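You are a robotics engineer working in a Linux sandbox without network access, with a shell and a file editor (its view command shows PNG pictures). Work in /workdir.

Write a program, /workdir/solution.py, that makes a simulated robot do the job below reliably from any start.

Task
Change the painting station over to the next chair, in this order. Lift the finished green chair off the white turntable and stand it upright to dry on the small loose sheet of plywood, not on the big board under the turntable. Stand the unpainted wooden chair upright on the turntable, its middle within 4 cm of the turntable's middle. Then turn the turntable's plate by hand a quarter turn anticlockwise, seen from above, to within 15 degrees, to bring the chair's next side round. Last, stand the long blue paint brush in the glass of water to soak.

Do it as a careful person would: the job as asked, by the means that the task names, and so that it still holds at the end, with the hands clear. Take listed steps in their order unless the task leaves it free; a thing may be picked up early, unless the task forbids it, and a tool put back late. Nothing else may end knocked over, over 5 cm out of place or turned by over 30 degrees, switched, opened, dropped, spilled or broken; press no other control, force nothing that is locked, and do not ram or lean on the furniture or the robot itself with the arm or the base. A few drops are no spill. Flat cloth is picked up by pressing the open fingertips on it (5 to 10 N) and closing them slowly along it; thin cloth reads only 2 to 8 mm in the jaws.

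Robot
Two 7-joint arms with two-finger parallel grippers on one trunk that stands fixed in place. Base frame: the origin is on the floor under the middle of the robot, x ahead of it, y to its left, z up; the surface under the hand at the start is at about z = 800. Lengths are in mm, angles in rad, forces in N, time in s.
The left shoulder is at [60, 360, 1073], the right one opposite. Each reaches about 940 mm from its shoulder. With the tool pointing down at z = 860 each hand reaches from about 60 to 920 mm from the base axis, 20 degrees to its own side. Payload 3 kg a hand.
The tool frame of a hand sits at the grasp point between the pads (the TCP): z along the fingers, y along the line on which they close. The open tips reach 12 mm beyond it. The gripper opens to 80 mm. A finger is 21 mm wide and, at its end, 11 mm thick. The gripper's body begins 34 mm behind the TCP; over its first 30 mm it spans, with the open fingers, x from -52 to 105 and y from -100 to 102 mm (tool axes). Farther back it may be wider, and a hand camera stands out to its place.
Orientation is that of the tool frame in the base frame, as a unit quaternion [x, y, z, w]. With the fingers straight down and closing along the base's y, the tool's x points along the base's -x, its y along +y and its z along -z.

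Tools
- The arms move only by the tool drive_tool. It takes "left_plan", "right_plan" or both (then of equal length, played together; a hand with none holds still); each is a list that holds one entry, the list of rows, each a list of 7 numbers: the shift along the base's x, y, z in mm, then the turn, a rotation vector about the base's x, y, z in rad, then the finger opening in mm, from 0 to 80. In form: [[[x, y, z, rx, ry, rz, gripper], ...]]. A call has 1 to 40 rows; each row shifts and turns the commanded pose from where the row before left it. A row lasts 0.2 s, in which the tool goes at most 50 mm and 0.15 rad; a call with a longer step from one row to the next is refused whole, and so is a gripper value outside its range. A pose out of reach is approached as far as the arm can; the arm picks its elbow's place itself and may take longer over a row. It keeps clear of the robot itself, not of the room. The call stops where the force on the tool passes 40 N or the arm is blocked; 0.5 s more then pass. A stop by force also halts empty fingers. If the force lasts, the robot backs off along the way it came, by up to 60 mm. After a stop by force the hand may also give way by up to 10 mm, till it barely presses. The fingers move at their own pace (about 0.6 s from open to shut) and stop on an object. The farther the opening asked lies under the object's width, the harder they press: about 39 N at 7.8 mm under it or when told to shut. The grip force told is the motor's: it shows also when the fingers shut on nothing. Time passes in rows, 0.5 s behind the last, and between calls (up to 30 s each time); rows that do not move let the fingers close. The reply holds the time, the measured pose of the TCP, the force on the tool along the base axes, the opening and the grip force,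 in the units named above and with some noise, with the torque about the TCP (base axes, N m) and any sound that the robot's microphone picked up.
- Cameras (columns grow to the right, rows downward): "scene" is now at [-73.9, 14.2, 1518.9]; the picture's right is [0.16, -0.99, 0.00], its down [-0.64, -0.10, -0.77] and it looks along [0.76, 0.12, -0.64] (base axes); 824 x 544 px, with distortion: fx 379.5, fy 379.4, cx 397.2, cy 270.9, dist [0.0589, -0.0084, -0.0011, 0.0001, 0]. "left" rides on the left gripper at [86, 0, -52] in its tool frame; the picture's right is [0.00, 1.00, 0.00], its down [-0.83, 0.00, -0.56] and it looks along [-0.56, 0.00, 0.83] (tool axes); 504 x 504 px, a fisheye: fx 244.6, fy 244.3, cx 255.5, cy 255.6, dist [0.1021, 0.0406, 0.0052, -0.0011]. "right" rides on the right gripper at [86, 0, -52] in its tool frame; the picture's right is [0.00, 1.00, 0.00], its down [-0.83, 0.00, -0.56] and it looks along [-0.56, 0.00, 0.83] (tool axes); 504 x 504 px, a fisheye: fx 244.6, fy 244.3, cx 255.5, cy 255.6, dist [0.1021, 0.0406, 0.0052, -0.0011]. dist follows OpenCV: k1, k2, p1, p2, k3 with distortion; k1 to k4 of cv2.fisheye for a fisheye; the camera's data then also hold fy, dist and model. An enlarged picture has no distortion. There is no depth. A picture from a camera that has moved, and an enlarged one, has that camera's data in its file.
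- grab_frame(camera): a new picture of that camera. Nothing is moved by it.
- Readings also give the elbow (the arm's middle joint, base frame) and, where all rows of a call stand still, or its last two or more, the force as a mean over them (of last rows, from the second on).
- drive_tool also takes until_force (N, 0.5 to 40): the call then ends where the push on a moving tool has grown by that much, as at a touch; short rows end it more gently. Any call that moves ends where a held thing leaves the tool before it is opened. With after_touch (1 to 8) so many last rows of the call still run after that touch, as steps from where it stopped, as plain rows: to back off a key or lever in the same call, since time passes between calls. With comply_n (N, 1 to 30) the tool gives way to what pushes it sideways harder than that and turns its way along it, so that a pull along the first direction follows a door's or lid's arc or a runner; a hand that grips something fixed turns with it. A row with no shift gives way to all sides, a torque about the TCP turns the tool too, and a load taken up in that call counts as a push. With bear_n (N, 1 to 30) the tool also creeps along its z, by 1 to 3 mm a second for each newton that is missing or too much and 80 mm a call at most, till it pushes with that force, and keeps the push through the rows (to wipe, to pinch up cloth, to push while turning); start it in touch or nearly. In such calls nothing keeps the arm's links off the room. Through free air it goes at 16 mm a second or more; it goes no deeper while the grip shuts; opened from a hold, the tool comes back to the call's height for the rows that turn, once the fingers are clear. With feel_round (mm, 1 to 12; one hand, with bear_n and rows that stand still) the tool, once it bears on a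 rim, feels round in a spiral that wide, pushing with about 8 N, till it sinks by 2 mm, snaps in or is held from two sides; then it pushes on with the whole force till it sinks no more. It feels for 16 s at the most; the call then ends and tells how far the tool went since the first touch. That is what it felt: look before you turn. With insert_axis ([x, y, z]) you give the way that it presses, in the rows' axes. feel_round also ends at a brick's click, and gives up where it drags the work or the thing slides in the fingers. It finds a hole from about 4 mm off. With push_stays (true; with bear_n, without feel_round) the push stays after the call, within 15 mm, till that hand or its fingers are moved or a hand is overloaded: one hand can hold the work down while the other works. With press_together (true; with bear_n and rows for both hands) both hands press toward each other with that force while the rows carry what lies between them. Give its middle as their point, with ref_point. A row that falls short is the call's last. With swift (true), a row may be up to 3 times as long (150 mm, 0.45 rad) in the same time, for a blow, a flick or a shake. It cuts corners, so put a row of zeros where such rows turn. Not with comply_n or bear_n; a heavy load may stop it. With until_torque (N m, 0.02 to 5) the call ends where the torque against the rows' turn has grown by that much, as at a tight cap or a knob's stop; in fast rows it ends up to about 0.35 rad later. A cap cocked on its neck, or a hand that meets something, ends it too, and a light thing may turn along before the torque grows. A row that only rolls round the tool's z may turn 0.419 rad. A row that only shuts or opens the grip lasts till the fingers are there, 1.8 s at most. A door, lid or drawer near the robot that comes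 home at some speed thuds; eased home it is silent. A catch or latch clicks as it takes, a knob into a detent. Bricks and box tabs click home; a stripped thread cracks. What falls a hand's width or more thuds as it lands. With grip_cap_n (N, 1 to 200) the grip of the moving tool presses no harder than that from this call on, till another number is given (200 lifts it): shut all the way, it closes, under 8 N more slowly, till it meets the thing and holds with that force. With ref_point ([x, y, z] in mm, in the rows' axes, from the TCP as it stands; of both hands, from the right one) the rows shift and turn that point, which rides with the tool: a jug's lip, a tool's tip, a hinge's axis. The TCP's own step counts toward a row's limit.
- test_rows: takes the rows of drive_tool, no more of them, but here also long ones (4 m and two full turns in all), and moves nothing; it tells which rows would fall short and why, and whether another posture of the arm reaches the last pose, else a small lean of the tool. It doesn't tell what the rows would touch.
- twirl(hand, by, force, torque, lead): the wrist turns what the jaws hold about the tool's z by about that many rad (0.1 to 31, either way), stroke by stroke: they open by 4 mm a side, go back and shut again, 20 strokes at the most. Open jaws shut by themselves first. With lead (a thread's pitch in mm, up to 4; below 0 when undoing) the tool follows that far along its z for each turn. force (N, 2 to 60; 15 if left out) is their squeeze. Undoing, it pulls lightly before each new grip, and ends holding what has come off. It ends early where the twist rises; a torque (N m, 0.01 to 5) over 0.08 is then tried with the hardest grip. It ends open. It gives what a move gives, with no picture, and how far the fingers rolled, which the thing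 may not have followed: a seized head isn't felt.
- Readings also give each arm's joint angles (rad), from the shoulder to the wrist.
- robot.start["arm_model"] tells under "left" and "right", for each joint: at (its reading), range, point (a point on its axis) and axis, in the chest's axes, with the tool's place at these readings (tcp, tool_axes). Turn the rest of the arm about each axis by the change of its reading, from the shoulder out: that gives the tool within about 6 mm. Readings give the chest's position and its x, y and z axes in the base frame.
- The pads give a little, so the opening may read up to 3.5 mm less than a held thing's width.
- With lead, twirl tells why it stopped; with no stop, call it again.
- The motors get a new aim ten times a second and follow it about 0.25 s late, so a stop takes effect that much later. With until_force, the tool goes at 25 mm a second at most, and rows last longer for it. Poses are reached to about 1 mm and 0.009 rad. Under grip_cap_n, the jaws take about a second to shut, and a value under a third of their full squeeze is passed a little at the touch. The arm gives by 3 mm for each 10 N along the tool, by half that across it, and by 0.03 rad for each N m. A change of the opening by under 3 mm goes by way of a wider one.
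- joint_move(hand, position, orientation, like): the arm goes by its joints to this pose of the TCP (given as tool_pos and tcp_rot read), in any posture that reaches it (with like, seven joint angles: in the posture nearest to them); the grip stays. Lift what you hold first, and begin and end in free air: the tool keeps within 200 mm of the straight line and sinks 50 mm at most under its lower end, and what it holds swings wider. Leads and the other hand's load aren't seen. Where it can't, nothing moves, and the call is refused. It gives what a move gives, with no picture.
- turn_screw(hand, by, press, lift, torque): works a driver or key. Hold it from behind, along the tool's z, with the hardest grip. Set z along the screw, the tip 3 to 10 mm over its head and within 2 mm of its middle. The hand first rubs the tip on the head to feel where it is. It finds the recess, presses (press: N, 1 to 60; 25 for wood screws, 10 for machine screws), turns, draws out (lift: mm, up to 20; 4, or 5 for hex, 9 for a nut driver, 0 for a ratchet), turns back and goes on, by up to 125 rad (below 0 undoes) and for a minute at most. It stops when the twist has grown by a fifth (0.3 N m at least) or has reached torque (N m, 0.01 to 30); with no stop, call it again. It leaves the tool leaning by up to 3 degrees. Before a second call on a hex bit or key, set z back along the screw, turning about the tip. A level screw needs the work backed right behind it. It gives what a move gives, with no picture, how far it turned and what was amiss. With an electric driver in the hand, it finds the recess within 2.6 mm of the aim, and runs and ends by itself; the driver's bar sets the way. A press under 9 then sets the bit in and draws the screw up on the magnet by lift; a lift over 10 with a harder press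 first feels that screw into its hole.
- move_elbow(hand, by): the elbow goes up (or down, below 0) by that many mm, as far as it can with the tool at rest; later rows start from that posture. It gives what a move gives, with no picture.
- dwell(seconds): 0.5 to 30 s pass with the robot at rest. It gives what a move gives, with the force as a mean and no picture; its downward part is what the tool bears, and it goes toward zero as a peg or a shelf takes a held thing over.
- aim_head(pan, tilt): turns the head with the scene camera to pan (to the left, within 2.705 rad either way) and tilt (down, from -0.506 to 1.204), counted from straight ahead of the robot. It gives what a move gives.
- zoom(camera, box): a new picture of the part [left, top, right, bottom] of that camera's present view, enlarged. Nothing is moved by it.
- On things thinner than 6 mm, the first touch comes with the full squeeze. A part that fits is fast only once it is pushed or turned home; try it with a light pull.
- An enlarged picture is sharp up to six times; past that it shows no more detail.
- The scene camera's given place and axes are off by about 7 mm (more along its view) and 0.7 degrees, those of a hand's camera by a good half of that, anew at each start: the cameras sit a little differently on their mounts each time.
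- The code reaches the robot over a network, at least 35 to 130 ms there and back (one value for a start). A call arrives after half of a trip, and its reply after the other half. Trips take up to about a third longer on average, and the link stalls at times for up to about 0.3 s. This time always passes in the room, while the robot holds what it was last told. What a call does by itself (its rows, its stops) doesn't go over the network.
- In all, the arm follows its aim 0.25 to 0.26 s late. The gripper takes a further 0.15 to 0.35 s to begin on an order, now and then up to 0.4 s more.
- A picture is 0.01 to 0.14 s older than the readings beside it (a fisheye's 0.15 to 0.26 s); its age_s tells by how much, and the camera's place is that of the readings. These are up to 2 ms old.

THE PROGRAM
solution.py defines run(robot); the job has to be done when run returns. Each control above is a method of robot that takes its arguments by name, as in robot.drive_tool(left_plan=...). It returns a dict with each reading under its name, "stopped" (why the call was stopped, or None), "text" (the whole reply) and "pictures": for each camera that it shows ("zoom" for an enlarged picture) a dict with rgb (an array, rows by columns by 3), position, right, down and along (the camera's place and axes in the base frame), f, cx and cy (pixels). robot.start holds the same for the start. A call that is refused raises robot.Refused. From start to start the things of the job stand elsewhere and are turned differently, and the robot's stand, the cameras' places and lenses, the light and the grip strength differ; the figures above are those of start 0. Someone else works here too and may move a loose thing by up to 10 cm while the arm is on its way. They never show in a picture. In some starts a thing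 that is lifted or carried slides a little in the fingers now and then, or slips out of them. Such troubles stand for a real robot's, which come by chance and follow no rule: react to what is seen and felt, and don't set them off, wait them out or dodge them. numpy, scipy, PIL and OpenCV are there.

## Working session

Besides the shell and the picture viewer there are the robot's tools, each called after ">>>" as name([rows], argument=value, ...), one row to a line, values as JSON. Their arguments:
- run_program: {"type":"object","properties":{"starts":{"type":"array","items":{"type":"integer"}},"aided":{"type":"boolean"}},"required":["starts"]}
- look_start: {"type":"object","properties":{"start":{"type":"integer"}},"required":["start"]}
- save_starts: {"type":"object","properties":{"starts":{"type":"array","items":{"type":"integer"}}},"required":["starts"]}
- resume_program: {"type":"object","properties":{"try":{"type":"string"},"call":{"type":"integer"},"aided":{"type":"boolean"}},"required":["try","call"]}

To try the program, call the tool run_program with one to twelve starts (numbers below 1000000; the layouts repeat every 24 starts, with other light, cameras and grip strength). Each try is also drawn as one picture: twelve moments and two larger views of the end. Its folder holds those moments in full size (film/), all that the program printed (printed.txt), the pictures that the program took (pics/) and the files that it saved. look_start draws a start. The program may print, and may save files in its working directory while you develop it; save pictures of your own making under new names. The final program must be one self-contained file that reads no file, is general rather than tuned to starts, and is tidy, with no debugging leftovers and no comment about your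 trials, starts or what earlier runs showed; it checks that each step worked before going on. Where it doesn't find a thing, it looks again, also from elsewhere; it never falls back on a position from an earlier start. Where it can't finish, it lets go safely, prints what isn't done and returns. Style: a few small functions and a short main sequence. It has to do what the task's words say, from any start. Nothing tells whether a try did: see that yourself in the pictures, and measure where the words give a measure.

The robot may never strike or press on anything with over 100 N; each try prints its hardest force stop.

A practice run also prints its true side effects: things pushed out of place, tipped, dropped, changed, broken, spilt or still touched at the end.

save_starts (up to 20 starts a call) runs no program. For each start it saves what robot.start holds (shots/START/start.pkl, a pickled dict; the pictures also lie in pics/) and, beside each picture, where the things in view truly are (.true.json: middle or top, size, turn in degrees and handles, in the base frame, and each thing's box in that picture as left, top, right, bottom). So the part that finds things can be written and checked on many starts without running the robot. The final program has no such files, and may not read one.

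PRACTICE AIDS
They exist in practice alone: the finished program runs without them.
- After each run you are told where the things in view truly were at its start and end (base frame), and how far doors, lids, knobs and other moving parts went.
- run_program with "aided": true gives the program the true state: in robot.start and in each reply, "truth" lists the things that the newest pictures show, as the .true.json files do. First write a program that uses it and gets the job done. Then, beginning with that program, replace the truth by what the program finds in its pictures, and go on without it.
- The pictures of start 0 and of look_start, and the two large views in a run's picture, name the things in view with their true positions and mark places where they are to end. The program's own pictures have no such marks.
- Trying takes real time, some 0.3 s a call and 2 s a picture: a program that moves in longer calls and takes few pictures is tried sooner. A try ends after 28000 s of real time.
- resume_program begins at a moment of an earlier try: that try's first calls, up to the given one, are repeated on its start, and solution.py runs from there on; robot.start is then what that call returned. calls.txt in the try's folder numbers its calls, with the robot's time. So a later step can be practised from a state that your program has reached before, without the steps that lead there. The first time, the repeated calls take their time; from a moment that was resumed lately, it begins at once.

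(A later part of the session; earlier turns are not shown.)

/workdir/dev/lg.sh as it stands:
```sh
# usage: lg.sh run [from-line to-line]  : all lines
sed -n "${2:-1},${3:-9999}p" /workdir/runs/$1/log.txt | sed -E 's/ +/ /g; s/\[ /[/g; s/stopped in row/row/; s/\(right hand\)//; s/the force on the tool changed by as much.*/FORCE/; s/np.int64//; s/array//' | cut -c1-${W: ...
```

>>> run_program(starts=[212,213,214,215,216,217,218,219,220,221,222,223])

```text
start 212: the program ran to its end; ended at 303 s after 114 calls; force stops 0; side effects: none; picture: runs/030_start212/film.png
truly, at the start (base frame, mm): finished model chair middle [993.0, -338.0, 965.0], turned -92.0 degrees; plywood sheet middle [381.0, 180.0, 804.0], turned 98.0 degrees; small wooden chair middle [596.0, -388.0, 885.0], turned 146.0 degrees; turntable top [923.0, -391.0, 880.0], turned 180.0 degrees; turntable plate middle [923.0, -391.0, 872.0], turned to 0.0 degrees (shut 0.0, open 90.0); blue art brush middle [427.0, -472.0, 805.0], turned -138.0 degrees; rinsing glass middle [448.0, -143.0, 846.0], turned 108.0 degrees
truly, at the end (base frame, mm): finished model chair middle [372.0, 179.0, 894.0], turned -66.0 degrees; plywood sheet middle [381.0, 180.0, 804.0], turned 98.0 degrees; small wooden chair middle [922.0, -392.0, 965.0], turned 29.0 degrees; turntable plate middle [923.0, -391.0, 872.0], turned to 87.9 degrees (shut 0.0, open 90.0); blue art brush middle [422.0, -116.0, 901.0], turned -46.0 degrees; rinsing glass middle [448.0, -143.0, 846.0], turned 108.0 degrees; lid of the green paint middle [570.0, 245.0, 845.0], turned 180.0 degrees; pot of green paint middle [570.0, 245.0, 823.0], turned 180.0 degrees; lid of the blue paint middle [650.0, 245.0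, 845.0], turned 180.0 degrees; teach arm upper link middle [863.0, 58.0, 927.0], turned to -0.0 degrees (shut 0.0, open 60.0); teach arm fore link middle [854.0, 32.0, 890.0], turned to 0.0 degrees (shut 0.0, open 100.0); pot of blue paint middle [650.0, 245.0, 823.0], turned 180.0 degrees; lid of the red paint middle [730.0, 245.0, 845.0], turned 180.0 degrees; teach arm hand middle [849.0, 48.0, 838.0], turned to 0.0 degrees (shut 0.0, open 110.0); pot of red paint middle [730.0, 245.0, 823.0], turned 180.0 degrees; teach arm swivel middle [887.0, 82.0, 884.0], turned to -0.0 degrees (shut 0.0, open -45.0)
truly, parts that move: turntable plate turns from 0 (shut) to 90 (open) degrees: 0 at the start, -0.1 to 88 on the way, 87.9 at the end; teach arm upper link turns from 0 (shut) to 60 (open) degrees: -0 at the start, -0 to -0 on the way, -0 at the end; teach arm fore link turns from 0 (shut) to 100 (open) degrees: 0 at the start, 0 to 0 on the way, 0 at the end; teach arm swivel turns from 0 (shut) to -45 (open) degrees: -0 at the start, -0 to -0 on the way, -0 at the end; teach arm hand turns from 0 (shut) to 110 (open) degrees: 0 at the start, 0 to 0 on the way, 0 at the end; turntable knob turns from -135 (shut) to 135 (open) degrees: -0 at the start, -0 to -0 on the way, -0 at the end; yellow play button slides from 0 (shut) to 1 (open) mm: -0 at the start, -0 to -0 on the way, -0 at the end; power switch turns from 0 (shut) to 28 (open) degrees: 0 at the start, 0 to 0 on the way, 0 at the end
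Done: stand the green chair on the plywood sheet
Done: stand the wooden chair on the turntable
Done: turn the plate a quarter turn
Done: stand the brush in the glass

start 213: the program ran to its end; ended at 587 s after 220 calls; force stops 0; side effects: none; picture: runs/030_start213/film.png
truly, at the start (base frame, mm): finished model chair middle [933.0, -290.0, 965.0], turned -91.0 degrees; plywood sheet middle [399.0, 164.0, 804.0], turned -81.0 degrees; small wooden chair middle [797.0, -427.0, 885.0], turned -166.0 degrees; turntable top [973.0, -341.0, 880.0], turned 180.0 degrees; turntable plate middle [973.0, -341.0, 872.0], turned to 0.0 degrees (shut 0.0, open 90.0); blue art brush middle [524.0, -115.0, 805.0], turned -30.0 degrees; rinsing glass middle [543.0, -329.0, 846.0], turned -132.0 degrees; lid of the green paint middle [620.0, 295.0, 845.0], turned 180.0 degrees
truly, at the end (base frame, mm): finished model chair middle [394.0, 167.0, 894.0], turned -110.0 degrees; plywood sheet middle [399.0, 164.0, 804.0], turned -81.0 degrees; small wooden chair middle [969.0, -339.0, 965.0], turned -94.0 degrees; turntable top [973.0, -341.0, 880.0], turned -92.0 degrees; turntable plate middle [973.0, -341.0, 872.0], turned to 87.7 degrees (shut 0.0, open 90.0); blue art brush middle [526.0, -362.0, 901.0], turned 62.0 degrees; rinsing glass middle [543.0, -329.0, 846.0], turned -132.0 degrees
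truly, parts that move: turntable plate turns from 0 (shut) to 90 (open) degrees: 0 at the start, 0 to 87.8 on the way, 87.7 at the end; teach arm upper link turns from 0 (shut) to 60 (open) degrees: -0 at the start, -0 to -0 on the way, -0 at the end; teach arm fore link turns from 0 (shut) to 100 (open) degrees: 0 at the start, 0 to 0 on the way, 0 at the end; teach arm hand turns from 0 (shut) to 110 (open) degrees: 0 at the start, 0 to 0 on the way, 0 at the end; teach arm swivel turns from 0 (shut) to -45 (open) degrees: -0 at the start, -0 to -0 on the way, -0 at the end; turntable knob turns from -135 (shut) to 135 (open) degrees: -0 at the start, -0 to -0 on the way, -0 at the end; yellow play button slides from 0 (shut) to 1 (open) mm: -0 at the start, -0 to -0 on the way, -0 at the end; power switch turns from 0 (shut) to 28 (open) degrees: 0 at the start, 0 to 0 on the way, 0 at the end
Trying again: the hand was stopped: stopped in row 18 (right hand): the held thing left the tool; the commanded pose is now the measured one
Trying again: the hand was stopped: stopped in row 17 (right hand): the held thing left the tool; the commanded pose is now the measured one
Trying again: the hand was stopped: stopped in row 14 (right hand): the held thing left the tool; the commanded pose is now the measured one
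Done: stand the green chair on the plywood sheet
Trying again: the hand was stopped: stopped in row 14 (right hand): the held thing left the tool; the commanded pose is now the measured one
Trying again: the arm fell short of a pose
Done: stand the wooden chair on the turntable
Done: turn the plate a quarter turn
Trying again: the hand was stopped: stopped in row 9 (right hand): the held thing left the tool; the commanded pose is now the measured one
Done: stand the brush in the glass

start 214: the program ran to its end; ended at 391 s after 133 calls; force stops 0; side effects: none; picture: runs/030_start214/film.png
truly, at the start (base frame, mm): finished model chair middle [931.0, -262.0, 965.0], turned -16.0 degrees; plywood sheet middle [438.0, 131.0, 804.0], turned 167.0 degrees; small wooden chair middle [679.0, -350.0, 885.0], turned -141.0 degrees; turntable top [924.0, -341.0, 880.0], turned -180.0 degrees; turntable plate middle [924.0, -341.0, 872.0], turned to 0.0 degrees (shut 0.0, open 90.0); blue art brush middle [323.0, -196.0, 805.0], turned -56.0 degrees; rinsing glass middle [505.0, -266.0, 846.0], turned -100.0 degrees; lid of the green paint middle [570.0, 295.0, 845.0], turned 180.0 degrees; pot of green paint middle [570.0, 295.0, 823.0], turned 180.0 degrees; lid of the blue paint middle [650.0, 295.0, 845.0], turned 180.0 degrees; teach arm upper link middle [863.0, 108.0, 927.0], turned to -0.0 degrees (shut 0.0, open 60.0); teach arm fore link middle [854.0, 83.0, 890.0], turned to 0.0 degrees (shut 0.0, open 100.0); pot of blue paint middle [650.0, 295.0, 823.0], turned 180.0 degrees
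truly, at the end (base frame, mm): finished model chair middle [440.0, 124.0, 894.0], turned 33.0 degrees; plywood sheet middle [438.0, 131.0, 804.0], turned 167.0 degrees; small wooden chair middle [917.0, -344.0, 965.0], turned 27.0 degrees; turntable top [924.0, -341.0, 880.0], turned -93.0 degrees; turntable plate middle [924.0, -341.0, 872.0], turned to 86.8 degrees (shut 0.0, open 90.0); blue art brush middle [484.0, -297.0, 901.0], turned 57.0 degrees; rinsing glass middle [505.0, -266.0, 846.0], turned -100.0 degrees; teach arm fore link middle [854.0, 83.0, 890.0], turned to 0.0 degrees (shut 0.0, open 100.0); teach arm upper link middle [863.0, 108.0, 927.0], turned to -0.0 degrees (shut 0.0, open 60.0); teach arm hand middle [849.0, 99.0, 838.0], turned to 0.0 degrees (shut 0.0, open 110.0)
truly, parts that move: turntable plate turns from 0 (shut) to 90 (open) degrees: 0 at the start, 0 to 86.9 on the way, 86.8 at the end; teach arm upper link turns from 0 (shut) to 60 (open) degrees: -0 at the start, -0 to -0 on the way, -0 at the end; teach arm fore link turns from 0 (shut) to 100 (open) degrees: 0 at the start, 0 to 0 on the way, 0 at the end; teach arm hand turns from 0 (shut) to 110 (open) degrees: 0 at the start, 0 to 0 on the way, 0 at the end; teach arm swivel turns from 0 (shut) to -45 (open) degrees: -0 at the start, -0 to -0 on the way, -0 at the end; turntable knob turns from -135 (shut) to 135 (open) degrees: -0 at the start, -0 to -0 on the way, -0 at the end; yellow play button slides from 0 (shut) to 1 (open) mm: -0 at the start, -0 to -0 on the way, -0 at the end; power switch turns from 0 (shut) to 28 (open) degrees: 0 at the start, 0 to 0 on the way, 0 at the end
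Done: stand the green chair on the plywood sheet
Done: stand the wooden chair on the turntable
Done: turn the plate a quarter turn
Trying again: the hand was stopped: stopped in row 28 (right hand): the held thing left the tool; the commanded pose is now the measured one
Done: stand the brush in the glass

start 215: the program ran to its end; ended at 364 s after 129 calls; force stops 0; side effects: none; picture: runs/030_start215/film.png
truly, at the start (base frame, mm): finished model chair middle [975.0, -415.0, 965.0], turned 49.0 degrees; plywood sheet middle [381.0, 35.0, 804.0], turned -131.0 degrees; small wooden chair middle [664.0, -503.0, 885.0], turned 3.0 degrees; turntable top [923.0, -391.0, 880.0], turned 180.0 degrees; turntable plate middle [923.0, -391.0, 872.0], turned to 0.0 degrees (shut 0.0, open 90.0); blue art brush middle [374.0, -459.0, 805.0], turned -171.0 degrees; rinsing glass middle [298.0, -259.0, 846.0], turned -33.0 degrees
truly, at the end (base frame, mm): finished model chair middle [381.0, 25.0, 894.0], turned 4.0 degrees; plywood sheet middle [381.0, 35.0, 804.0], turned -131.0 degrees; small wooden chair middle [929.0, -387.0, 965.0], turned 135.0 degrees; turntable plate middle [923.0, -391.0, 872.0], turned to 90.0 degrees (shut 0.0, open 90.0); blue art brush middle [261.0, -256.0, 901.0], turned -6.0 degrees; rinsing glass middle [298.0, -259.0, 846.0], turned -33.0 degrees
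truly, parts that move: turntable plate turns from 0 (shut) to 90 (open) degrees: 0 at the start, -0.1 to 90.2 on the way, 90 at the end; teach arm fore link turns from 0 (shut) to 100 (open) degrees: 0 at the start, 0 to 0 on the way, 0 at the end; teach arm upper link turns from 0 (shut) to 60 (open) degrees: -0 at the start, -0 to -0 on the way, -0 at the end; teach arm hand turns from 0 (shut) to 110 (open) degrees: 0 at the start, 0 to 0 on the way, 0 at the end; teach arm swivel turns from 0 (shut) to -45 (open) degrees: -0 at the start, -0 to -0 on the way, -0 at the end; turntable knob turns from -135 (shut) to 135 (open) degrees: -0 at the start, -0 to -0 on the way, -0 at the end; yellow play button slides from 0 (shut) to 1 (open) mm: -0 at the start, -0 to -0 on the way, -0 at the end
Done: stand the green chair on the plywood sheet
Done: stand the wooden chair on the turntable
Done: turn the plate a quarter turn
Done: stand the brush in the glass

start 216: the program ran to its end; ended at 306 s after 107 calls; force stops 0; side effects: none; picture: runs/030_start216/film.png
truly, at the start (base frame, mm): finished model chair middle [951.0, -306.0, 965.0], turned 132.0 degrees; plywood sheet middle [440.0, 307.0, 804.0], turned -136.0 degrees; small wooden chair middle [696.0, -368.0, 885.0], turned 50.0 degrees; turntable top [974.0, -341.0, 880.0], turned -180.0 degrees; turntable plate middle [974.0, -341.0, 872.0], turned to 0.0 degrees (shut 0.0, open 90.0); blue art brush middle [390.0, -77.0, 805.0], turned 100.0 degrees; rinsing glass middle [544.0, -203.0, 846.0], turned -10.0 degrees; lid of the green paint middle [620.0, 295.0, 845.0], turned 180.0 degrees; pot of green paint middle [620.0, 295.0, 823.0], turned 180.0 degrees; lid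 of the blue paint middle [700.0, 295.0, 845.0], turned 180.0 degrees; teach arm upper link middle [913.0, 108.0, 927.0], turned to -0.0 degrees (shut 0.0, open 60.0); teach arm fore link middle [904.0, 83.0, 890.0], turned to 0.0 degrees (shut 0.0, open 100.0)
truly, at the end (base frame, mm): finished model chair middle [437.0, 313.0, 894.0], turned -150.0 degrees; plywood sheet middle [440.0, 307.0, 804.0], turned -136.0 degrees; small wooden chair middle [974.0, -359.0, 965.0], turned 166.0 degrees; turntable top [974.0, -341.0, 880.0], turned -91.0 degrees; turntable plate middle [974.0, -341.0, 872.0], turned to 88.7 degrees (shut 0.0, open 90.0); blue art brush middle [539.0, -240.0, 902.0], turned 80.0 degrees; rinsing glass middle [544.0, -203.0, 846.0], turned -10.0 degrees; lid of the green paint middle [620.0, 295.0, 845.0], turned 180.0 degrees; teach arm upper link middle [913.0, 108.0, 927.0], turned to -0.0 degrees (shut 0.0, open 60.0); teach arm fore link middle [904.0, 83.0, 890.0], turned to 0.0 degrees (shut 0.0, open 100.0); pot of green paint middle [620.0, 295.0, 823.0], turned 180.0 degrees
truly, parts that move: turntable plate turns from 0 (shut) to 90 (open) degrees: 0 at the start, -0.1 to 88.9 on the way, 88.7 at the end; teach arm upper link turns from 0 (shut) to 60 (open) degrees: -0 at the start, -0 to -0 on the way, -0 at the end; teach arm fore link turns from 0 (shut) to 100 (open) degrees: 0 at the start, 0 to 0 on the way, 0 at the end; teach arm hand turns from 0 (shut) to 110 (open) degrees: 0 at the start, 0 to 0 on the way, 0 at the end; teach arm swivel turns from 0 (shut) to -45 (open) degrees: -0 at the start, -0 to -0 on the way, -0 at the end; turntable knob turns from -135 (shut) to 135 (open) degrees: -0 at the start,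 -0 to -0 on the way, -0 at the end; yellow play button slides from 0 (shut) to 1 (open) mm: -0 at the start, -0 to -0 on the way, -0 at the end; power switch turns from 0 (shut) to 28 (open) degrees: 0 at the start, 0 to 0 on the way, 0 at the end
Done: stand the green chair on the plywood sheet
Done: stand the wooden chair on the turntable
Done: turn the plate a quarter turn
Done: stand the brush in the glass

start 217: the program ran to its end; ended at 525 s after 190 calls; force stops 0; side effects: none; picture: runs/030_start217/film.png
truly, at the start (base frame, mm): finished model chair middle [950.0, -290.0, 965.0], turned -37.0 degrees; plywood sheet middle [334.0, 207.0, 804.0], turned -107.0 degrees; small wooden chair middle [573.0, -474.0, 885.0], turned -31.0 degrees; turntable top [923.0, -341.0, 880.0], turned 180.0 degrees; turntable plate middle [923.0, -341.0, 872.0], turned to 0.0 degrees (shut 0.0, open 90.0); blue art brush middle [326.0, -258.0, 805.0], turned 13.0 degrees; rinsing glass middle [302.0, -147.0, 846.0], turned -19.0 degrees; teach arm upper link middle [863.0, 108.0, 927.0], turned to -0.0 degrees (shut 0.0, open 60.0); teach arm fore link middle [854.0, 82.0, 890.0], turned to 0.0 degrees (shut 0.0, open 100.0); teach arm hand middle [849.0, 98.0, 838.0], turned to 0.0 degrees (shut 0.0, open 110.0); teach arm swivel middle [887.0, 132.0, 884.0], turned to -0.0 degrees (shut 0.0, open -45.0); lid of the blue paint middle [650.0, 295.0, 845.0], turned 180.0 degrees; lid of the green paint middle [570.0, 295.0, 845.0], turned 180.0 degrees; lid of the red paint middle [730.0, 295.0, 845.0], turned 180.0 degrees
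truly, at the end (base frame, mm): finished model chair middle [338.0, 215.0, 894.0], turned 147.0 degrees; plywood sheet middle [334.0, 207.0, 804.0], turned -107.0 degrees; small wooden chair middle [928.0, -341.0, 965.0], turned 119.0 degrees; turntable top [923.0, -341.0, 880.0], turned -93.0 degrees; turntable plate middle [923.0, -341.0, 872.0], turned to 87.4 degrees (shut 0.0, open 90.0); blue art brush middle [271.0, -168.0, 901.0], turned 39.0 degrees; rinsing glass middle [302.0, -147.0, 846.0], turned -19.0 degrees
truly, parts that move: turntable plate turns from 0 (shut) to 90 (open) degrees: 0 at the start, -0.3 to 87.6 on the way, 87.4 at the end; teach arm upper link turns from 0 (shut) to 60 (open) degrees: -0 at the start, -0 to -0 on the way, -0 at the end; teach arm fore link turns from 0 (shut) to 100 (open) degrees: 0 at the start, 0 to 0 on the way, 0 at the end; teach arm hand turns from 0 (shut) to 110 (open) degrees: 0 at the start, 0 to 0 on the way, 0 at the end; teach arm swivel turns from 0 (shut) to -45 (open) degrees: -0 at the start, -0 to -0 on the way, -0 at the end; turntable knob turns from -135 (shut) to 135 (open) degrees: -0 at the start, -0 to -0 on the way, -0 at the end; yellow play button slides from 0 (shut) to 1 (open) mm: -0 at the start, -0 to -0 on the way, -0 at the end
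Trying again: the hand was stopped: stopped in row 15 (right hand): the held thing left the tool; the commanded pose is now the measured one
Trying again: the hand was stopped: stopped in row 9 (right hand): the held thing left the tool; the commanded pose is now the measured one
Done: stand the green chair on the plywood sheet
Done: stand the wooden chair on the turntable
Done: turn the plate a quarter turn
Done: stand the brush in the glass

start 218: the program ran to its end; ended at 425 s after 144 calls; force stops 0; side effects: none; picture: runs/030_start218/film.png
truly, at the start (base frame, mm): finished model chair middle [963.0, -377.0, 965.0], turned -54.0 degrees; plywood sheet middle [378.0, 128.0, 804.0], turned 115.0 degrees; small wooden chair middle [693.0, -425.0, 885.0], turned 73.0 degrees; turntable top [924.0, -391.0, 880.0], turned -180.0 degrees; turntable plate middle [924.0, -391.0, 872.0], turned to 0.0 degrees (shut 0.0, open 90.0); blue art brush middle [334.0, -444.0, 805.0], turned -10.0 degrees; rinsing glass middle [293.0, -330.0, 846.0], turned 142.0 degrees; teach arm upper link middle [863.0, 58.0, 927.0], turned to -0.0 degrees (shut 0.0, open 60.0); lid of the green paint middle [570.0, 245.0, 845.0], turned 180.0 degrees; teach arm fore link middle [854.0, 33.0, 890.0], turned to 0.0 degrees (shut 0.0, open 100.0); lid of the blue paint middle [650.0, 245.0, 845.0], turned 180.0 degrees; pot of green paint middle [570.0, 245.0, 823.0], turned 180.0 degrees; pot of blue paint middle [650.0, 245.0, 823.0], turned 180.0 degrees; teach arm hand middle [849.0, 49.0, 838.0], turned to 0.0 degrees (shut 0.0, open 110.0); lid of the red paint middle [730.0, 245.0, 845.0], turned 180.0 degrees; teach arm swivel middle [887.0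, 83.0, 884.0], turned to -0.0 degrees (shut 0.0, open -45.0)
truly, at the end (base frame, mm): finished model chair middle [373.0, 123.0, 894.0], turned -35.0 degrees; plywood sheet middle [378.0, 128.0, 804.0], turned 115.0 degrees; small wooden chair middle [921.0, -388.0, 965.0], turned -75.0 degrees; turntable top [924.0, -391.0, 880.0], turned -90.0 degrees; turntable plate middle [924.0, -391.0, 872.0], turned to 90.5 degrees (shut 0.0, open 90.0); blue art brush middle [258.0, -343.0, 901.0], turned 19.0 degrees; rinsing glass middle [293.0, -330.0, 846.0], turned 142.0 degrees
truly, parts that move: turntable plate turns from 0 (shut) to 90 (open) degrees: 0 at the start, -0.4 to 90.6 on the way, 90.5 at the end; teach arm upper link turns from 0 (shut) to 60 (open) degrees: -0 at the start, -0 to -0 on the way, -0 at the end; teach arm fore link turns from 0 (shut) to 100 (open) degrees: 0 at the start, 0 to 0 on the way, 0 at the end; teach arm hand turns from 0 (shut) to 110 (open) degrees: 0 at the start, 0 to 0 on the way, 0 at the end; teach arm swivel turns from 0 (shut) to -45 (open) degrees: -0 at the start, -0 to -0 on the way, -0 at the end; turntable knob turns from -135 (shut) to 135 (open) degrees: -0 at the start, -0 to -0 on the way, -0 at the end; yellow play button slides from 0 (shut) to 1 (open) mm: -0 at the start, -0 to -0 on the way, -0 at the end; power switch turns from 0 (shut) to 28 (open) degrees: 0 at the start, 0 to 0 on the way, 0 at the end
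Done: stand the green chair on the plywood sheet
Done: stand the wooden chair on the turntable
Done: turn the plate a quarter turn
Done: stand the brush in the glass

start 219: the program ran to its end; ended at 432 s after 155 calls; force stops 0; side effects: none; picture: runs/030_start219/film.png
truly, at the start (base frame, mm): finished model chair middle [944.0, -265.0, 965.0], turned -18.0 degrees; plywood sheet middle [434.0, 94.0, 804.0], turned -22.0 degrees; small wooden chair middle [625.0, -431.0, 885.0], turned -112.0 degrees; turntable top [974.0, -341.0, 880.0], turned -180.0 degrees; turntable plate middle [974.0, -341.0, 872.0], turned to 0.0 degrees (shut 0.0, open 90.0); blue art brush middle [340.0, -281.0, 805.0], turned -55.0 degrees; rinsing glass middle [422.0, -104.0, 846.0], turned -120.0 degrees
truly, at the end (base frame, mm): finished model chair middle [428.0, 91.0, 894.0], turned -37.0 degrees; plywood sheet middle [434.0, 94.0, 804.0], turned -22.0 degrees; small wooden chair middle [974.0, -341.0, 965.0], turned 43.0 degrees; turntable top [974.0, -341.0, 880.0], turned -92.0 degrees; turntable plate middle [974.0, -341.0, 872.0], turned to 87.6 degrees (shut 0.0, open 90.0); blue art brush middle [387.0, -115.0, 901.0], turned 18.0 degrees; rinsing glass middle [422.0, -104.0, 846.0], turned -120.0 degrees; lid of the green paint middle [620.0, 295.0, 845.0], turned 180.0 degrees
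truly, parts that move: turntable plate turns from 0 (shut) to 90 (open) degrees: 0 at the start, 0 to 87.8 on the way, 87.6 at the end; teach arm upper link turns from 0 (shut) to 60 (open) degrees: -0 at the start, -0 to -0 on the way, -0 at the end; teach arm fore link turns from 0 (shut) to 100 (open) degrees: 0 at the start, 0 to 0 on the way, 0 at the end; teach arm hand turns from 0 (shut) to 110 (open) degrees: 0 at the start, 0 to 0 on the way, 0 at the end; teach arm swivel turns from 0 (shut) to -45 (open) degrees: -0 at the start, -0 to -0 on the way, -0 at the end; turntable knob turns from -135 (shut) to 135 (open) degrees: -0 at the start, -0 to -0 on the way, -0 at the end; yellow play button slides from 0 (shut) to 1 (open) mm: -0 at the start, -0 to -0 on the way, -0 at the end
Done: stand the green chair on the plywood sheet
Done: stand the wooden chair on the turntable
Done: turn the plate a quarter turn
Done: stand the brush in the glass

start 220: the program ran to its end; ended at 313 s after 125 calls; force stops 0; side effects: none; picture: runs/030_start220/film.png
truly, at the start (base frame, mm): finished model chair middle [939.0, -349.0, 965.0], turned -129.0 degrees; plywood sheet middle [451.0, 142.0, 804.0], turned -97.0 degrees; small wooden chair middle [772.0, -488.0, 885.0], turned -123.0 degrees; turntable top [974.0, -391.0, 880.0], turned -180.0 degrees; turntable plate middle [974.0, -391.0, 872.0], turned to 0.0 degrees (shut 0.0, open 90.0); blue art brush middle [527.0, -222.0, 805.0], turned 129.0 degrees; rinsing glass middle [332.0, -44.0, 846.0], turned 160.0 degrees
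truly, at the end (base frame, mm): finished model chair middle [448.0, 135.0, 894.0], turned -6.0 degrees; plywood sheet middle [451.0, 142.0, 804.0], turned -97.0 degrees; small wooden chair middle [970.0, -390.0, 965.0], turned 60.0 degrees; turntable plate middle [974.0, -391.0, 872.0], turned to 88.5 degrees (shut 0.0, open 90.0); blue art brush middle [297.0, -31.0, 900.0], turned -22.0 degrees; rinsing glass middle [332.0, -44.0, 846.0], turned 161.0 degrees
truly, parts that move: turntable plate turns from 0 (shut) to 90 (open) degrees: 0 at the start, 0 to 88.7 on the way, 88.5 at the end; teach arm upper link turns from 0 (shut) to 60 (open) degrees: -0 at the start, -0 to -0 on the way, -0 at the end; teach arm fore link turns from 0 (shut) to 100 (open) degrees: 0 at the start, 0 to 0 on the way, 0 at the end; teach arm hand turns from 0 (shut) to 110 (open) degrees: 0 at the start, 0 to 0 on the way, 0 at the end; teach arm swivel turns from 0 (shut) to -45 (open) degrees: -0 at the start, -0 to -0 on the way, -0 at the end; turntable knob turns from -135 (shut) to 135 (open) degrees: -0 at the start, -0 to -0 on the way, -0 at the end
Done: stand the green chair on the plywood sheet
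Done: stand the wooden chair on the turntable
Done: turn the plate a quarter turn
Trying again: the hand was stopped: stopped in row 20 (right hand): the held thing left the tool; the commanded pose is now the measured one
Done: stand the brush in the glass

start 221: the program ran to its end; ended at 392 s after 153 calls; force stops 0; side effects: none; picture: runs/030_start221/film.png
truly, at the start (base frame, mm): finished model chair middle [993.0, -361.0, 965.0], turned -79.0 degrees; plywood sheet middle [475.0, 21.0, 804.0], turned -23.0 degrees; small wooden chair middle [612.0, -523.0, 885.0], turned 145.0 degrees; turntable top [924.0, -391.0, 880.0], turned -180.0 degrees; turntable plate middle [924.0, -391.0, 872.0], turned to 0.0 degrees (shut 0.0, open 90.0); blue art brush middle [416.0, -476.0, 805.0], turned 127.0 degrees; rinsing glass middle [502.0, -245.0, 846.0], turned -108.0 degrees; teach arm upper link middle [863.0, 58.0, 927.0], turned to -0.0 degrees (shut 0.0, open 60.0); teach arm fore link middle [854.0, 33.0, 890.0], turned to 0.0 degrees (shut 0.0, open 100.0); lid of the blue paint middle [650.0, 245.0, 845.0], turned 180.0 degrees; lid of the green paint middle [570.0, 245.0, 845.0], turned 180.0 degrees; teach arm swivel middle [887.0, 83.0, 884.0], turned to -0.0 degrees (shut 0.0, open -45.0); teach arm hand middle [849.0, 49.0, 838.0], turned to 0.0 degrees (shut 0.0, open 110.0); lid of the red paint middle [730.0, 245.0, 845.0], turned 180.0 degrees; pot of blue paint middle [650.0, 245.0, 823.0], turned 180.0 degrees; pot of green paint middle [570.0, 245.0, 823.0], turned 180.0 degrees
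truly, at the end (base frame, mm): finished model chair middle [472.0, 27.0, 894.0], turned -127.0 degrees; plywood sheet middle [475.0, 21.0, 804.0], turned -23.0 degrees; small wooden chair middle [921.0, -389.0, 965.0], turned -92.0 degrees; turntable top [924.0, -391.0, 880.0], turned -92.0 degrees; turntable plate middle [924.0, -391.0, 872.0], turned to 87.9 degrees (shut 0.0, open 90.0); blue art brush middle [485.0, -278.0, 902.0], turned 61.0 degrees; rinsing glass middle [502.0, -245.0, 846.0], turned -108.0 degrees; teach arm upper link middle [863.0, 58.0, 927.0], turned to -0.0 degrees (shut 0.0, open 60.0); teach arm fore link middle [854.0, 33.0, 890.0], turned to 0.0 degrees (shut 0.0, open 100.0); teach arm hand middle [849.0, 49.0, 838.0], turned to 0.0 degrees (shut 0.0, open 110.0); teach arm swivel middle [887.0, 83.0, 884.0], turned to -0.0 degrees (shut 0.0, open -45.0); lid of the green paint middle [570.0, 245.0, 845.0], turned 180.0 degrees; lid of the blue paint middle [650.0, 245.0, 845.0], turned 180.0 degrees
truly, parts that move: turntable plate turns from 0 (shut) to 90 (open) degrees: 0 at the start, -0.2 to 88.2 on the way, 87.9 at the end; teach arm upper link turns from 0 (shut) to 60 (open) degrees: -0 at the start, -0 to -0 on the way, -0 at the end; teach arm fore link turns from 0 (shut) to 100 (open) degrees: 0 at the start, 0 to 0 on the way, 0 at the end; teach arm swivel turns from 0 (shut) to -45 (open) degrees: -0 at the start, -0 to -0 on the way, -0 at the end; teach arm hand turns from 0 (shut) to 110 (open) degrees: 0 at the start, 0 to 0 on the way, 0 at the end; turntable knob turns from -135 (shut) to 135 (open) degrees: -0 at the start, -0 to -0 on the way, -0 at the end; yellow play button slides from 0 (shut) to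 1 (open) mm: -0 at the start, -0 to -0 on the way, -0 at the end; power switch turns from 0 (shut) to 28 (open) degrees: 0 at the start, 0 to 0 on the way, 0 at the end
Done: stand the green chair on the plywood sheet
Done: stand the wooden chair on the turntable
Done: turn the plate a quarter turn
Done: stand the brush in the glass

start 222: the program ran to its end; ended at 578 s after 204 calls; force stops 0; side effects: none; picture: runs/030_start222/film.png
truly, at the start (base frame, mm): finished model chair middle [999.0, -312.0, 965.0], turned -126.0 degrees; plywood sheet middle [325.0, 188.0, 804.0], turned -80.0 degrees; small wooden chair middle [673.0, -391.0, 885.0], turned -16.0 degrees; turntable top [924.0, -341.0, 880.0], turned -180.0 degrees; turntable plate middle [924.0, -341.0, 872.0], turned to 0.0 degrees (shut 0.0, open 90.0); blue art brush middle [313.0, -172.0, 805.0], turned -149.0 degrees; rinsing glass middle [463.0, -321.0, 846.0], turned -118.0 degrees; teach arm upper link middle [863.0, 108.0, 927.0], turned to -0.0 degrees (shut 0.0, open 60.0); teach arm fore link middle [854.0, 83.0, 890.0], turned to 0.0 degrees (shut 0.0, open 100.0); teach arm swivel middle [887.0, 133.0, 884.0], turned to -0.0 degrees (shut 0.0, open -45.0); teach arm hand middle [849.0, 99.0, 838.0], turned to 0.0 degrees (shut 0.0, open 110.0); lid of the blue paint middle [650.0, 295.0, 845.0], turned 180.0 degrees; lid of the green paint middle [570.0, 295.0, 845.0], turned 180.0 degrees; lid of the red paint middle [730.0, 295.0, 845.0], turned 180.0 degrees; pot of blue paint middle [650.0, 295.0, 823.0], turned 180.0 degrees; pot of green paint middle [570.0, 295.0, 823.0], turned 180.0 degrees
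truly, at the end (base frame, mm): finished model chair middle [322.0, 158.0, 894.0], turned -64.0 degrees; plywood sheet middle [325.0, 188.0, 804.0], turned -80.0 degrees; small wooden chair middle [923.0, -342.0, 965.0], turned 59.0 degrees; turntable top [924.0, -341.0, 880.0], turned -92.0 degrees; turntable plate middle [924.0, -341.0, 872.0], turned to 88.0 degrees (shut 0.0, open 90.0); blue art brush middle [426.0, -324.0, 902.0], turned 0.0 degrees; rinsing glass middle [463.0, -321.0, 846.0], turned -118.0 degrees
truly, parts that move: turntable plate turns from 0 (shut) to 90 (open) degrees: 0 at the start, 0 to 88 on the way, 88 at the end; teach arm upper link turns from 0 (shut) to 60 (open) degrees: -0 at the start, -0 to -0 on the way, -0 at the end; teach arm fore link turns from 0 (shut) to 100 (open) degrees: 0 at the start, 0 to 0 on the way, 0 at the end; teach arm swivel turns from 0 (shut) to -45 (open) degrees: -0 at the start, -0 to -0 on the way, -0 at the end; teach arm hand turns from 0 (shut) to 110 (open) degrees: 0 at the start, 0 to 0 on the way, 0 at the end; turntable knob turns from -135 (shut) to 135 (open) degrees: -0 at the start, -0 to -0 on the way, -0 at the end; yellow play button slides from 0 (shut) to 1 (open) mm: -0 at the start, -0 to -0 on the way, -0 at the end; power switch turns from 0 (shut) to 28 (open) degrees: 0 at the start, 0 to 0 on the way, 0 at the end
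Done: stand the green chair on the plywood sheet
Trying again: the wooden chair did not come to rest where it should
Done: stand the wooden chair on the turntable
Done: turn the plate a quarter turn
Done: stand the brush in the glass

start 223: the program ran to its end; ended at 287 s after 104 calls; force stops 0; side effects: none; picture: runs/030_start223/film.png
truly, at the start (base frame, mm): finished model chair middle [1000.0, -316.0, 965.0], turned -114.0 degrees; plywood sheet middle [325.0, 71.0, 804.0], turned 112.0 degrees; small wooden chair middle [749.0, -451.0, 885.0], turned 105.0 degrees; turntable top [924.0, -341.0, 880.0], turned -180.0 degrees; turntable plate middle [924.0, -341.0, 872.0], turned to 0.0 degrees (shut 0.0, open 90.0); blue art brush middle [327.0, -149.0, 805.0], turned 149.0 degrees; rinsing glass middle [500.0, -272.0, 846.0], turned 100.0 degrees; lid of the green paint middle [570.0, 295.0, 845.0], turned 180.0 degrees
truly, at the end (base frame, mm): finished model chair middle [317.0, 74.0, 894.0], turned -98.0 degrees; plywood sheet middle [325.0, 71.0, 804.0], turned 112.0 degrees; small wooden chair middle [923.0, -339.0, 965.0], turned -107.0 degrees; turntable top [924.0, -341.0, 880.0], turned -93.0 degrees; turntable plate middle [924.0, -341.0, 872.0], turned to 86.8 degrees (shut 0.0, open 90.0); blue art brush middle [469.0, -251.0, 902.0], turned -41.0 degrees; rinsing glass middle [500.0, -272.0, 846.0], turned 100.0 degrees
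truly, parts that move: turntable plate turns from 0 (shut) to 90 (open) degrees: 0 at the start, -0.1 to 87 on the way, 86.8 at the end; teach arm fore link turns from 0 (shut) to 100 (open) degrees: 0 at the start, 0 to 0 on the way, 0 at the end; teach arm upper link turns from 0 (shut) to 60 (open) degrees: -0 at the start, -0 to -0 on the way, -0 at the end; turntable knob turns from -135 (shut) to 135 (open) degrees: -0 at the start, -0 to -0 on the way, -0 at the end; yellow play button slides from 0 (shut) to 1 (open) mm: -0 at the start, -0 to -0 on the way, -0 at the end; power switch turns from 0 (shut) to 28 (open) degrees: 0 at the start, 0 to 0 on the way, 0 at the end; teach arm hand turns from 0 (shut) to 110 (open) degrees: 0 at the start, 0 to 0 on the way, 0 at the end; teach arm swivel turns from 0 (shut) to -45 (open) degrees: -0 at the start, -0 to -0 on the way, -0 at the end
Done: stand the green chair on the plywood sheet
Done: stand the wooden chair on the turntable
Done: turn the plate a quarter turn
Done: stand the brush in the glass
```

```bash
cd /workdir/dev; n=$(grep -n 'fell short' ../runs/030_start213/log.txt | head -1 | cut -d: -f1); W=190 sh lg.sh 030_start213 $((n-22)) $((n+28))
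```

```text
[741] #101 joint r t 302.1 [706.5 -262.3 1122.8] F [0.4 -0.1 0. ] w 79.9 
[744] #103 VIEW 21 q [0.35, 0.22, -0.01, 1.79, -0.93, 1.15, -1.34]
[746] search wooden chair 150 0.85 [753.5 -333.3 885. ] yaw 161.9 tilt 0.0
[754] PLAN wooden chair to turntable ((42), 8, ([28. , -36.8, 140.5]), 'z', [0.43, -0.28, -0.86])
[757] #104 joint r t 310.4 [705.6 -264. 1100.1] F [0.2 -0.6 -0.8] w 79.9 
[758] #105 joint r t 311.8 [707.9 -270. 1093.4] F [-0.4 -0.2 -0.1] w 79.9 
[761] #107 VIEW 22 q [0.16, 0.14, 0.04, 1.96, -0.59, 0.72, -2.28]
[762] track glass True 1.20 [544.2 -328.2 800. ] yaw 0.0 tilt 0.0
[762] track wooden chair True 0.83 [752.7 -332.5 885. ] yaw 161.9 tilt 0.0
[764] #108 drive r t 315.6 [706. -269.9 1002. ] F [0.4 0.6 -0.1] w 44.3 
[766] #110 VIEW 23 q [0.17, 0.25, 0.01, 2.04, -0.72, 0.57, -2.13]
[769] track wooden chair True 0.65 [752.5 -333. 885. ] yaw 161.2 tilt 0.0
[773] #111 drive r t 323.9 [738.5 -286.1 940.3] F [0.5 0.4 -0.4] w 44.3 {'until_force': 3} row 19 : FORCE
[774] #112 drive r t 324.7 [738.6 -287.2 941. ] F [-0.1 0.3 0.1] w 44.3 
[776] #113 drive r t 327.3 [738.6 -287.2 941.1] F [0.1 0. -0.1] w 9.7 
[776] pick ok
[780] #114 drive r t 331.0 [738.8 -286. 1076.4] F [-1.2 0.5 0. ] w 9.7 
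[783] #115 drive r t 333.3 [934.2 -310.6 1075.9] F [0.3 -0.9 -0.5] w 9.7 
[785] #117 VIEW 24 q [-0.04, 0.93, 0.23, 0.84, -0.31, 0.85, -3.21]
[790] hold wooden chair shift 11.4 [968.9 -340.3 1024.5] yaw -167.3 tilt 5.1 assumed [969.6 -342.9 1020.3] yaw -168.0 tilt 0.3
[790] track turntable True 0.99 [974.6 -338.5 800. ] yaw 12.0 tilt 0.0
[795] #118 drive r t 340.9 [939.6 -308.2 1075.9] F [0. 0.2 -0.2] w 9.7 ['right hand out of reach, approached as far as the arm can']
[795] put RAISED Failed('the arm fell short of a pose')
[795] SAY Trying again: the arm fell short of a pose
[799] #119 drive r t 343.9 [910.6 -231.3 1072.9] F [1.1 -0.1 -0.7] w 9.7 
[803] #120 drive r t 348.4 [625.7 109. 998.7] F [1.6 -0.5 -1. ] w 9.7 
[806] #122 VIEW 25 q [0.65, 0.55, 0.14, 1.55, -0.63, 0.92, -2.07]
[811] hold wooden chair shift 0.7 [648.4 72.2 945.3] yaw -179.0 tilt 0.4 assumed [648.7 72.4 945.3] yaw -179.0 tilt 0.2
[811] track brush True 0.98 [524. -113.1 803.6] yaw -31.7 tilt 0.0
[815] #123 drive r t 355.4 [624.6 110.7 998.5] F [-0.6 0.3 -0.8] w 9.7 
[817] #124 drive r t 357.7 [622.6 111.1 969.7] F [0.1 -0.6 -1.2] w 9.7 {'until_force': 3} 
[822] #125 drive r t 363.7 [626.3 110. 940.2] F [0. -0.2 -0.6] w 9.7 {'until_force': 2.2} row 27 : FORCE
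[825] #127 VIEW 26 q [0.65, 0.63, 0.13, 1.56, -0.67, 0.84, -2.01]
[830] hold wooden chair shift 1.0 [648.2 72.4 886.1] yaw -179.5 tilt 0.7 assumed [648.5 72.7 886.4] yaw -179.5 tilt 0.4
[834] #128 drive r t 371.8 [626.3 110. 940.2] F [0.6 -0.1 0.1] w 43.6 
[835] #129 drive r t 373.8 [595.8 122.2 1002.2] F [0.3 -0.7 -0.5] w 43.6 
[836] #130 drive r t 375.2 [597.4 121.2 1094.9] F [0.1 0.1 -0.5] w 43.6 
[836] put ok
[837] #131 drive r t 377.6 [597.2 121.6 1094.7] F [0.5 -0.1 -0.4] w 79.4 
[839] #132 joint r t 379.3 [530.8 162.6 1112.1] F [0.2 0. -1.3] w 79.4 
[841] #134 VIEW 27 q [0.98, 0.39, -0.01, 1.52, -0.63, 1.17, -2.55]
[843] search wooden chair 150 0.88 [652.4 73.9 885. ] yaw -178.6 tilt 0.0
[843] track brush True 0.91 [524.3 -111.9 803.6] yaw -31.1 tilt 0.0
[847] PLAN wooden chair to turntable ((72), 8, ([28. , -36.1, 136. ]), 'z', [0.71, -0.09, -0.7])
[851] #135 joint r t 389.1 [573.7 115.5 1093.6] F [-0.4 -0.1 0.7] w 79.4 
[854] #137 VIEW 28 q [0.85, 0.28, 0.0, 1.8, -0.96, 0.82, -1.78]
[855] track glass True 0.92 [544.4 -329.5 800. ] yaw 0.0 tilt 0.0
[855] track wooden chair True 0.81 [652.6 72.7 885. ] yaw -179.3 tilt 0.0
[856] #138 drive r t 393.0 [574.7 114.4 986.4] F [0.4 -0.9 0.2] w 43.5 
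[858] #140 VIEW 29 q [0.86, 0.42, -0.03, 1.85, -1.12, 0.7, -1.55]
[858] track wooden chair True 0.88 [652.4 73.7 885. ] yaw -178.4 tilt 0.0
```

```bash
cd /workdir/dev; n=$(grep -n 'did not come' ../runs/030_start222/log.txt | head -1 | cut -d: -f1); W=210 sh lg.sh 030_start222 $((n-48)) $((n+22)) | grep -v 'track'
```

```text
[637] #59 drive r t 193.1 [680.8 -366. 956.1] F [0.2 0.1 -0.4] w 80.1 
[640] #61 VIEW 13 q [0.33, 0.72, -0.08, 1.48, -0.87, 1.7, -0.79]
[644] #62 drive r t 199.5 [664.2 -428. 927.3] F [-1.2 0.7 -0.9] w 80.1 {'until_force': 3} 
[646] #63 drive r t 201.5 [663.9 -428. 927.4] F [-0.6 0.3 0. ] w 66.8 
[646] pick ok
[652] #64 drive r t 205.2 [664.4 -426.9 1061.9] F [-0.6 -0.6 -0.3] w 66.8 
[656] #65 drive r t 208.6 [950.5 -366.6 1059.7] F [-0.2 -0.2 -0.8] w 66.8 
[660] #67 VIEW 14 q [0.12, 0.97, -0.05, 0.9, -1.24, 0.82, -1.53]
[680] hold wooden chair shift 18.5 [922.9 -343.3 1002.2] yaw 45.7 tilt 2.6 assumed [922.4 -342.3 1017.7] yaw 45.0 tilt 0.3
[686] #68 drive r t 215.9 [948. -365.5 1059.9] F [-0.4 0.4 -0.6] w 66.8 
[688] #69 drive r t 216.9 [947.4 -363.5 1056.2] F [-0.1 -0.6 -0.7] w 66.8 {'until_force': 3} 
[696] #70 drive r t 225.4 [948. -363.9 1011. ] F [-0.2 -0.1 0.5] w 66.8 {'until_force': 2.2} row 40 : FORCE
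[700] #72 VIEW 15 q [0.16, 1.01, -0.12, 0.96, -1.32, 0.78, -1.37]
[714] hold wooden chair shift 35.0 [912.8 -332.6 959.8] yaw 45.4 tilt 11.8 assumed [921.9 -341.7 951. ] yaw 45.2 tilt 0.2
[721] #73 drive r t 233.8 [947.6 -364.6 1074.9] F [-0.5 0.1 -0.1] w 66.8 
[723] #74 drive r t 235.0 [948.7 -365.2 1080.7] F [0. 0.2 -1.6] w 66.8 
[725] #76 VIEW 16 q [0.23, 0.96, -0.22, 0.96, -1.46, 0.82, -1.27]
[732] hold wooden chair shift 44.5 [932.6 -355.6 1007. ] yaw 45.8 tilt 14.0 assumed [922. -342.8 1021.2] yaw 45.0 tilt 0.6
[741] #77 drive r t 244.6 [949.3 -363.8 1170.5] F [0.4 -1.1 -0.4] w 66.8 
[743] #78 drive r t 246.1 [954.7 -358.8 1156.6] F [-0.5 0.2 -0.4] w 66.8 
[746] #80 VIEW 17 q [0.04, 0.83, -0.0, 0.96, -1.16, 0.59, -1.78]
[756] hold wooden chair shift 32.6 [923.6 -342. 1058.4] yaw 60.4 tilt 1.4 assumed [922.9 -343.1 1089.7] yaw 60.4 tilt 0.2
[765] #81 drive r t 254.2 [954.8 -359.9 1155.2] F [0. -0.1 -0.7] w 66.8 
[766] #82 drive r t 255.2 [957.4 -360.1 1118.4] F [0.3 -0.2 0.2] w 66.8 
[768] #84 VIEW 18 q [0.05, 0.87, -0.02, 0.96, -1.17, 0.58, -1.74]
[780] hold wooden chair shift 23.8 [926.3 -343.1 999.3] yaw 60.0 tilt 2.0 assumed [924. -343. 1021.] yaw 60.1 tilt 0.2
[786] #85 drive r t 262.3 [959.5 -358.4 1118.1] F [-0.3 -0.5 -0.7] w 66.8 
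[788] #86 drive r t 263.3 [960.2 -359.8 1113. ] F [0.3 -0.9 -0.2] w 66.8 {'until_force': 3} 
[794] #87 drive r t 271.8 [959.6 -359.2 1064.2] F [-0.6 -0.9 -0.6] w 66.8 {'until_force': 2.2} 
[796] #88 drive r t 273.6 [960.1 -359.2 1058.7] F [0.7 -0.7 -0.7] w 66.8 {'until_force': 2.2} 
[799] #90 VIEW 19 q [0.06, 0.94, -0.04, 0.97, -1.18, 0.55, -1.69]
[808] hold wooden chair shift 1.3 [925.1 -340.6 941.2] yaw 60.0 tilt 0.3 assumed [924.8 -340.3 941.5] yaw 60.0 tilt 0.2
[814] #91 drive r t 281.5 [960.7 -359.3 1137.4] F [-0.7 -1.1 -1.4] w 66.8 
[815] #92 drive r t 282.3 [959.4 -359.4 1137.3] F [0.7 -0.3 -0.8] w 66.8 
[818] #94 VIEW 20 q [0.04, 0.88, 0.03, 0.9, -1.07, 0.64, -1.88]
[822] hold wooden chair shift 2.8 [924.6 -340.9 1019.4] yaw 60.1 tilt 0.8 assumed [923.5 -340.4 1020.1] yaw 60.1 tilt 0.2
[827] #95 drive r t 289.0 [960.6 -360.3 1137.7] F [-0.5 -0.5 -0.3] w 66.8 
[830] #96 drive r t 291.0 [961. -359.5 1112.5] F [0. 0.3 -0.1] w 66.8 {'until_force': 3} 
[837] #97 drive r t 299.5 [960.6 -359.7 1063.8] F [-0.2 0.1 -0.1] w 66.8 {'until_force': 2.2} 
[838] #98 drive r t 301.1 [960.4 -360.3 1058.5] F [-0.5 0.2 -1. ] w 66.8 {'until_force': 2.2} 
[841] #100 VIEW 21 q [0.05, 0.95, -0.04, 0.96, -1.14, 0.55, -1.73]
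[846] hold wooden chair shift 1.7 [925.4 -341. 940.6] yaw 60.2 tilt 0.5 assumed [924.9 -340.3 941. ] yaw 60.3 tilt 0.5
[846] put RAISED Failed('the wooden chair did not come to rest where it should')
[846] SAY Trying again: the wooden chair did not come to rest where it should
[854] #101 drive r t 311.1 [961.3 -359.6 1207.6] F [-0.5 0. -1.3] w 66.8 
[858] #102 drive r t 315.8 [627.4 28.7 1134.8] F [0.1 1.2 -1.2] w 66.8 
[860] #104 VIEW 22 q [0.42, 0.15, 0.27, 1.96, -1.47, 0.64, -1.34]
[865] hold wooden chair shift 7.2 [582.4 27.6 1018.7] yaw 90.1 tilt 2.1 assumed [586.2 27.3 1017.2] yaw 90.1 tilt 0.2
[869] #105 drive r t 322.2 [627.5 29.6 1134.6] F [-0.3 0.4 -0.2] w 66.8 
[874] #106 drive r t 327.9 [627.5 29.3 1032.1] F [0.1 -0.5 -0.4] w 66.8 {'until_force': 3} 
[880] #107 drive r t 336.5 [628. 29.4 984.3] F [0.7 -0.1 -0.7] w 66.8 {'until_force': 2.2} 
[882] #108 drive r t 338.0 [628.4 29.3 978.4] F [0.2 -0.4 -1.1] w 66.8 {'until_force': 2.2} 
[885] #110 VIEW 23 q [0.47, 0.39, 0.24, 1.99, -1.88, 0.72, -0.89]
[889] hold wooden chair shift 1.1 [587. 28.1 860.8] yaw 90.1 tilt 0.5 assumed [587.3 28. 860.6] yaw 90.0 tilt 0.1
[895] #111 drive r t 345.9 [627.2 28.5 1064.2] F [-0.9 0.1 -0.3] w 66.8 
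[896] #112 drive r t 346.7 [628.2 29.6 1061.9] F [-0.6 0.8 -0.1] w 66.8 
[898] #114 VIEW 24 q [0.45, 0.25, 0.25, 1.99, -1.72, 0.68, -1.08]
[902] hold wooden chair shift 17.4 [588.2 28.5 927.6] yaw 90.0 tilt 0.9 assumed [588. 28.4 944.2] yaw 90.0 tilt 0.1
[906] #115 drive r t 352.9 [625.9 28.9 1061.5] F [-0.3 -0.3 -1. ] w 66.8 
[907] #116 drive r t 354.1 [624.8 29.7 1050.1] F [-0.2 -0.1 -1.2] w 66.8 {'until_force': 3} 
[913] #117 drive r t 362.7 [625.3 29.7 1002.8] F [0. -1.1 -0.2] w 66.8 {'until_force': 2.2} 
[915] #118 drive r t 364.5 [624.3 29.1 996.4] F [0.5 -0.5 -1. ] w 66.8 {'until_force': 2.2} 
[918] #120 VIEW 25 q [0.47, 0.35, 0.24, 2.01, -1.88, 0.73, -0.89]
[922] hold wooden chair shift 2.4 [586. 26.8 863.2] yaw 90.4 tilt 0.3 assumed [586.2 27.8 861.5] yaw 90.4 tilt 0.2
[928] #121 drive r t 372.6 [625. 28.1 1077.8] F [-0.3 -0.4 -0.6] w 66.8 
```

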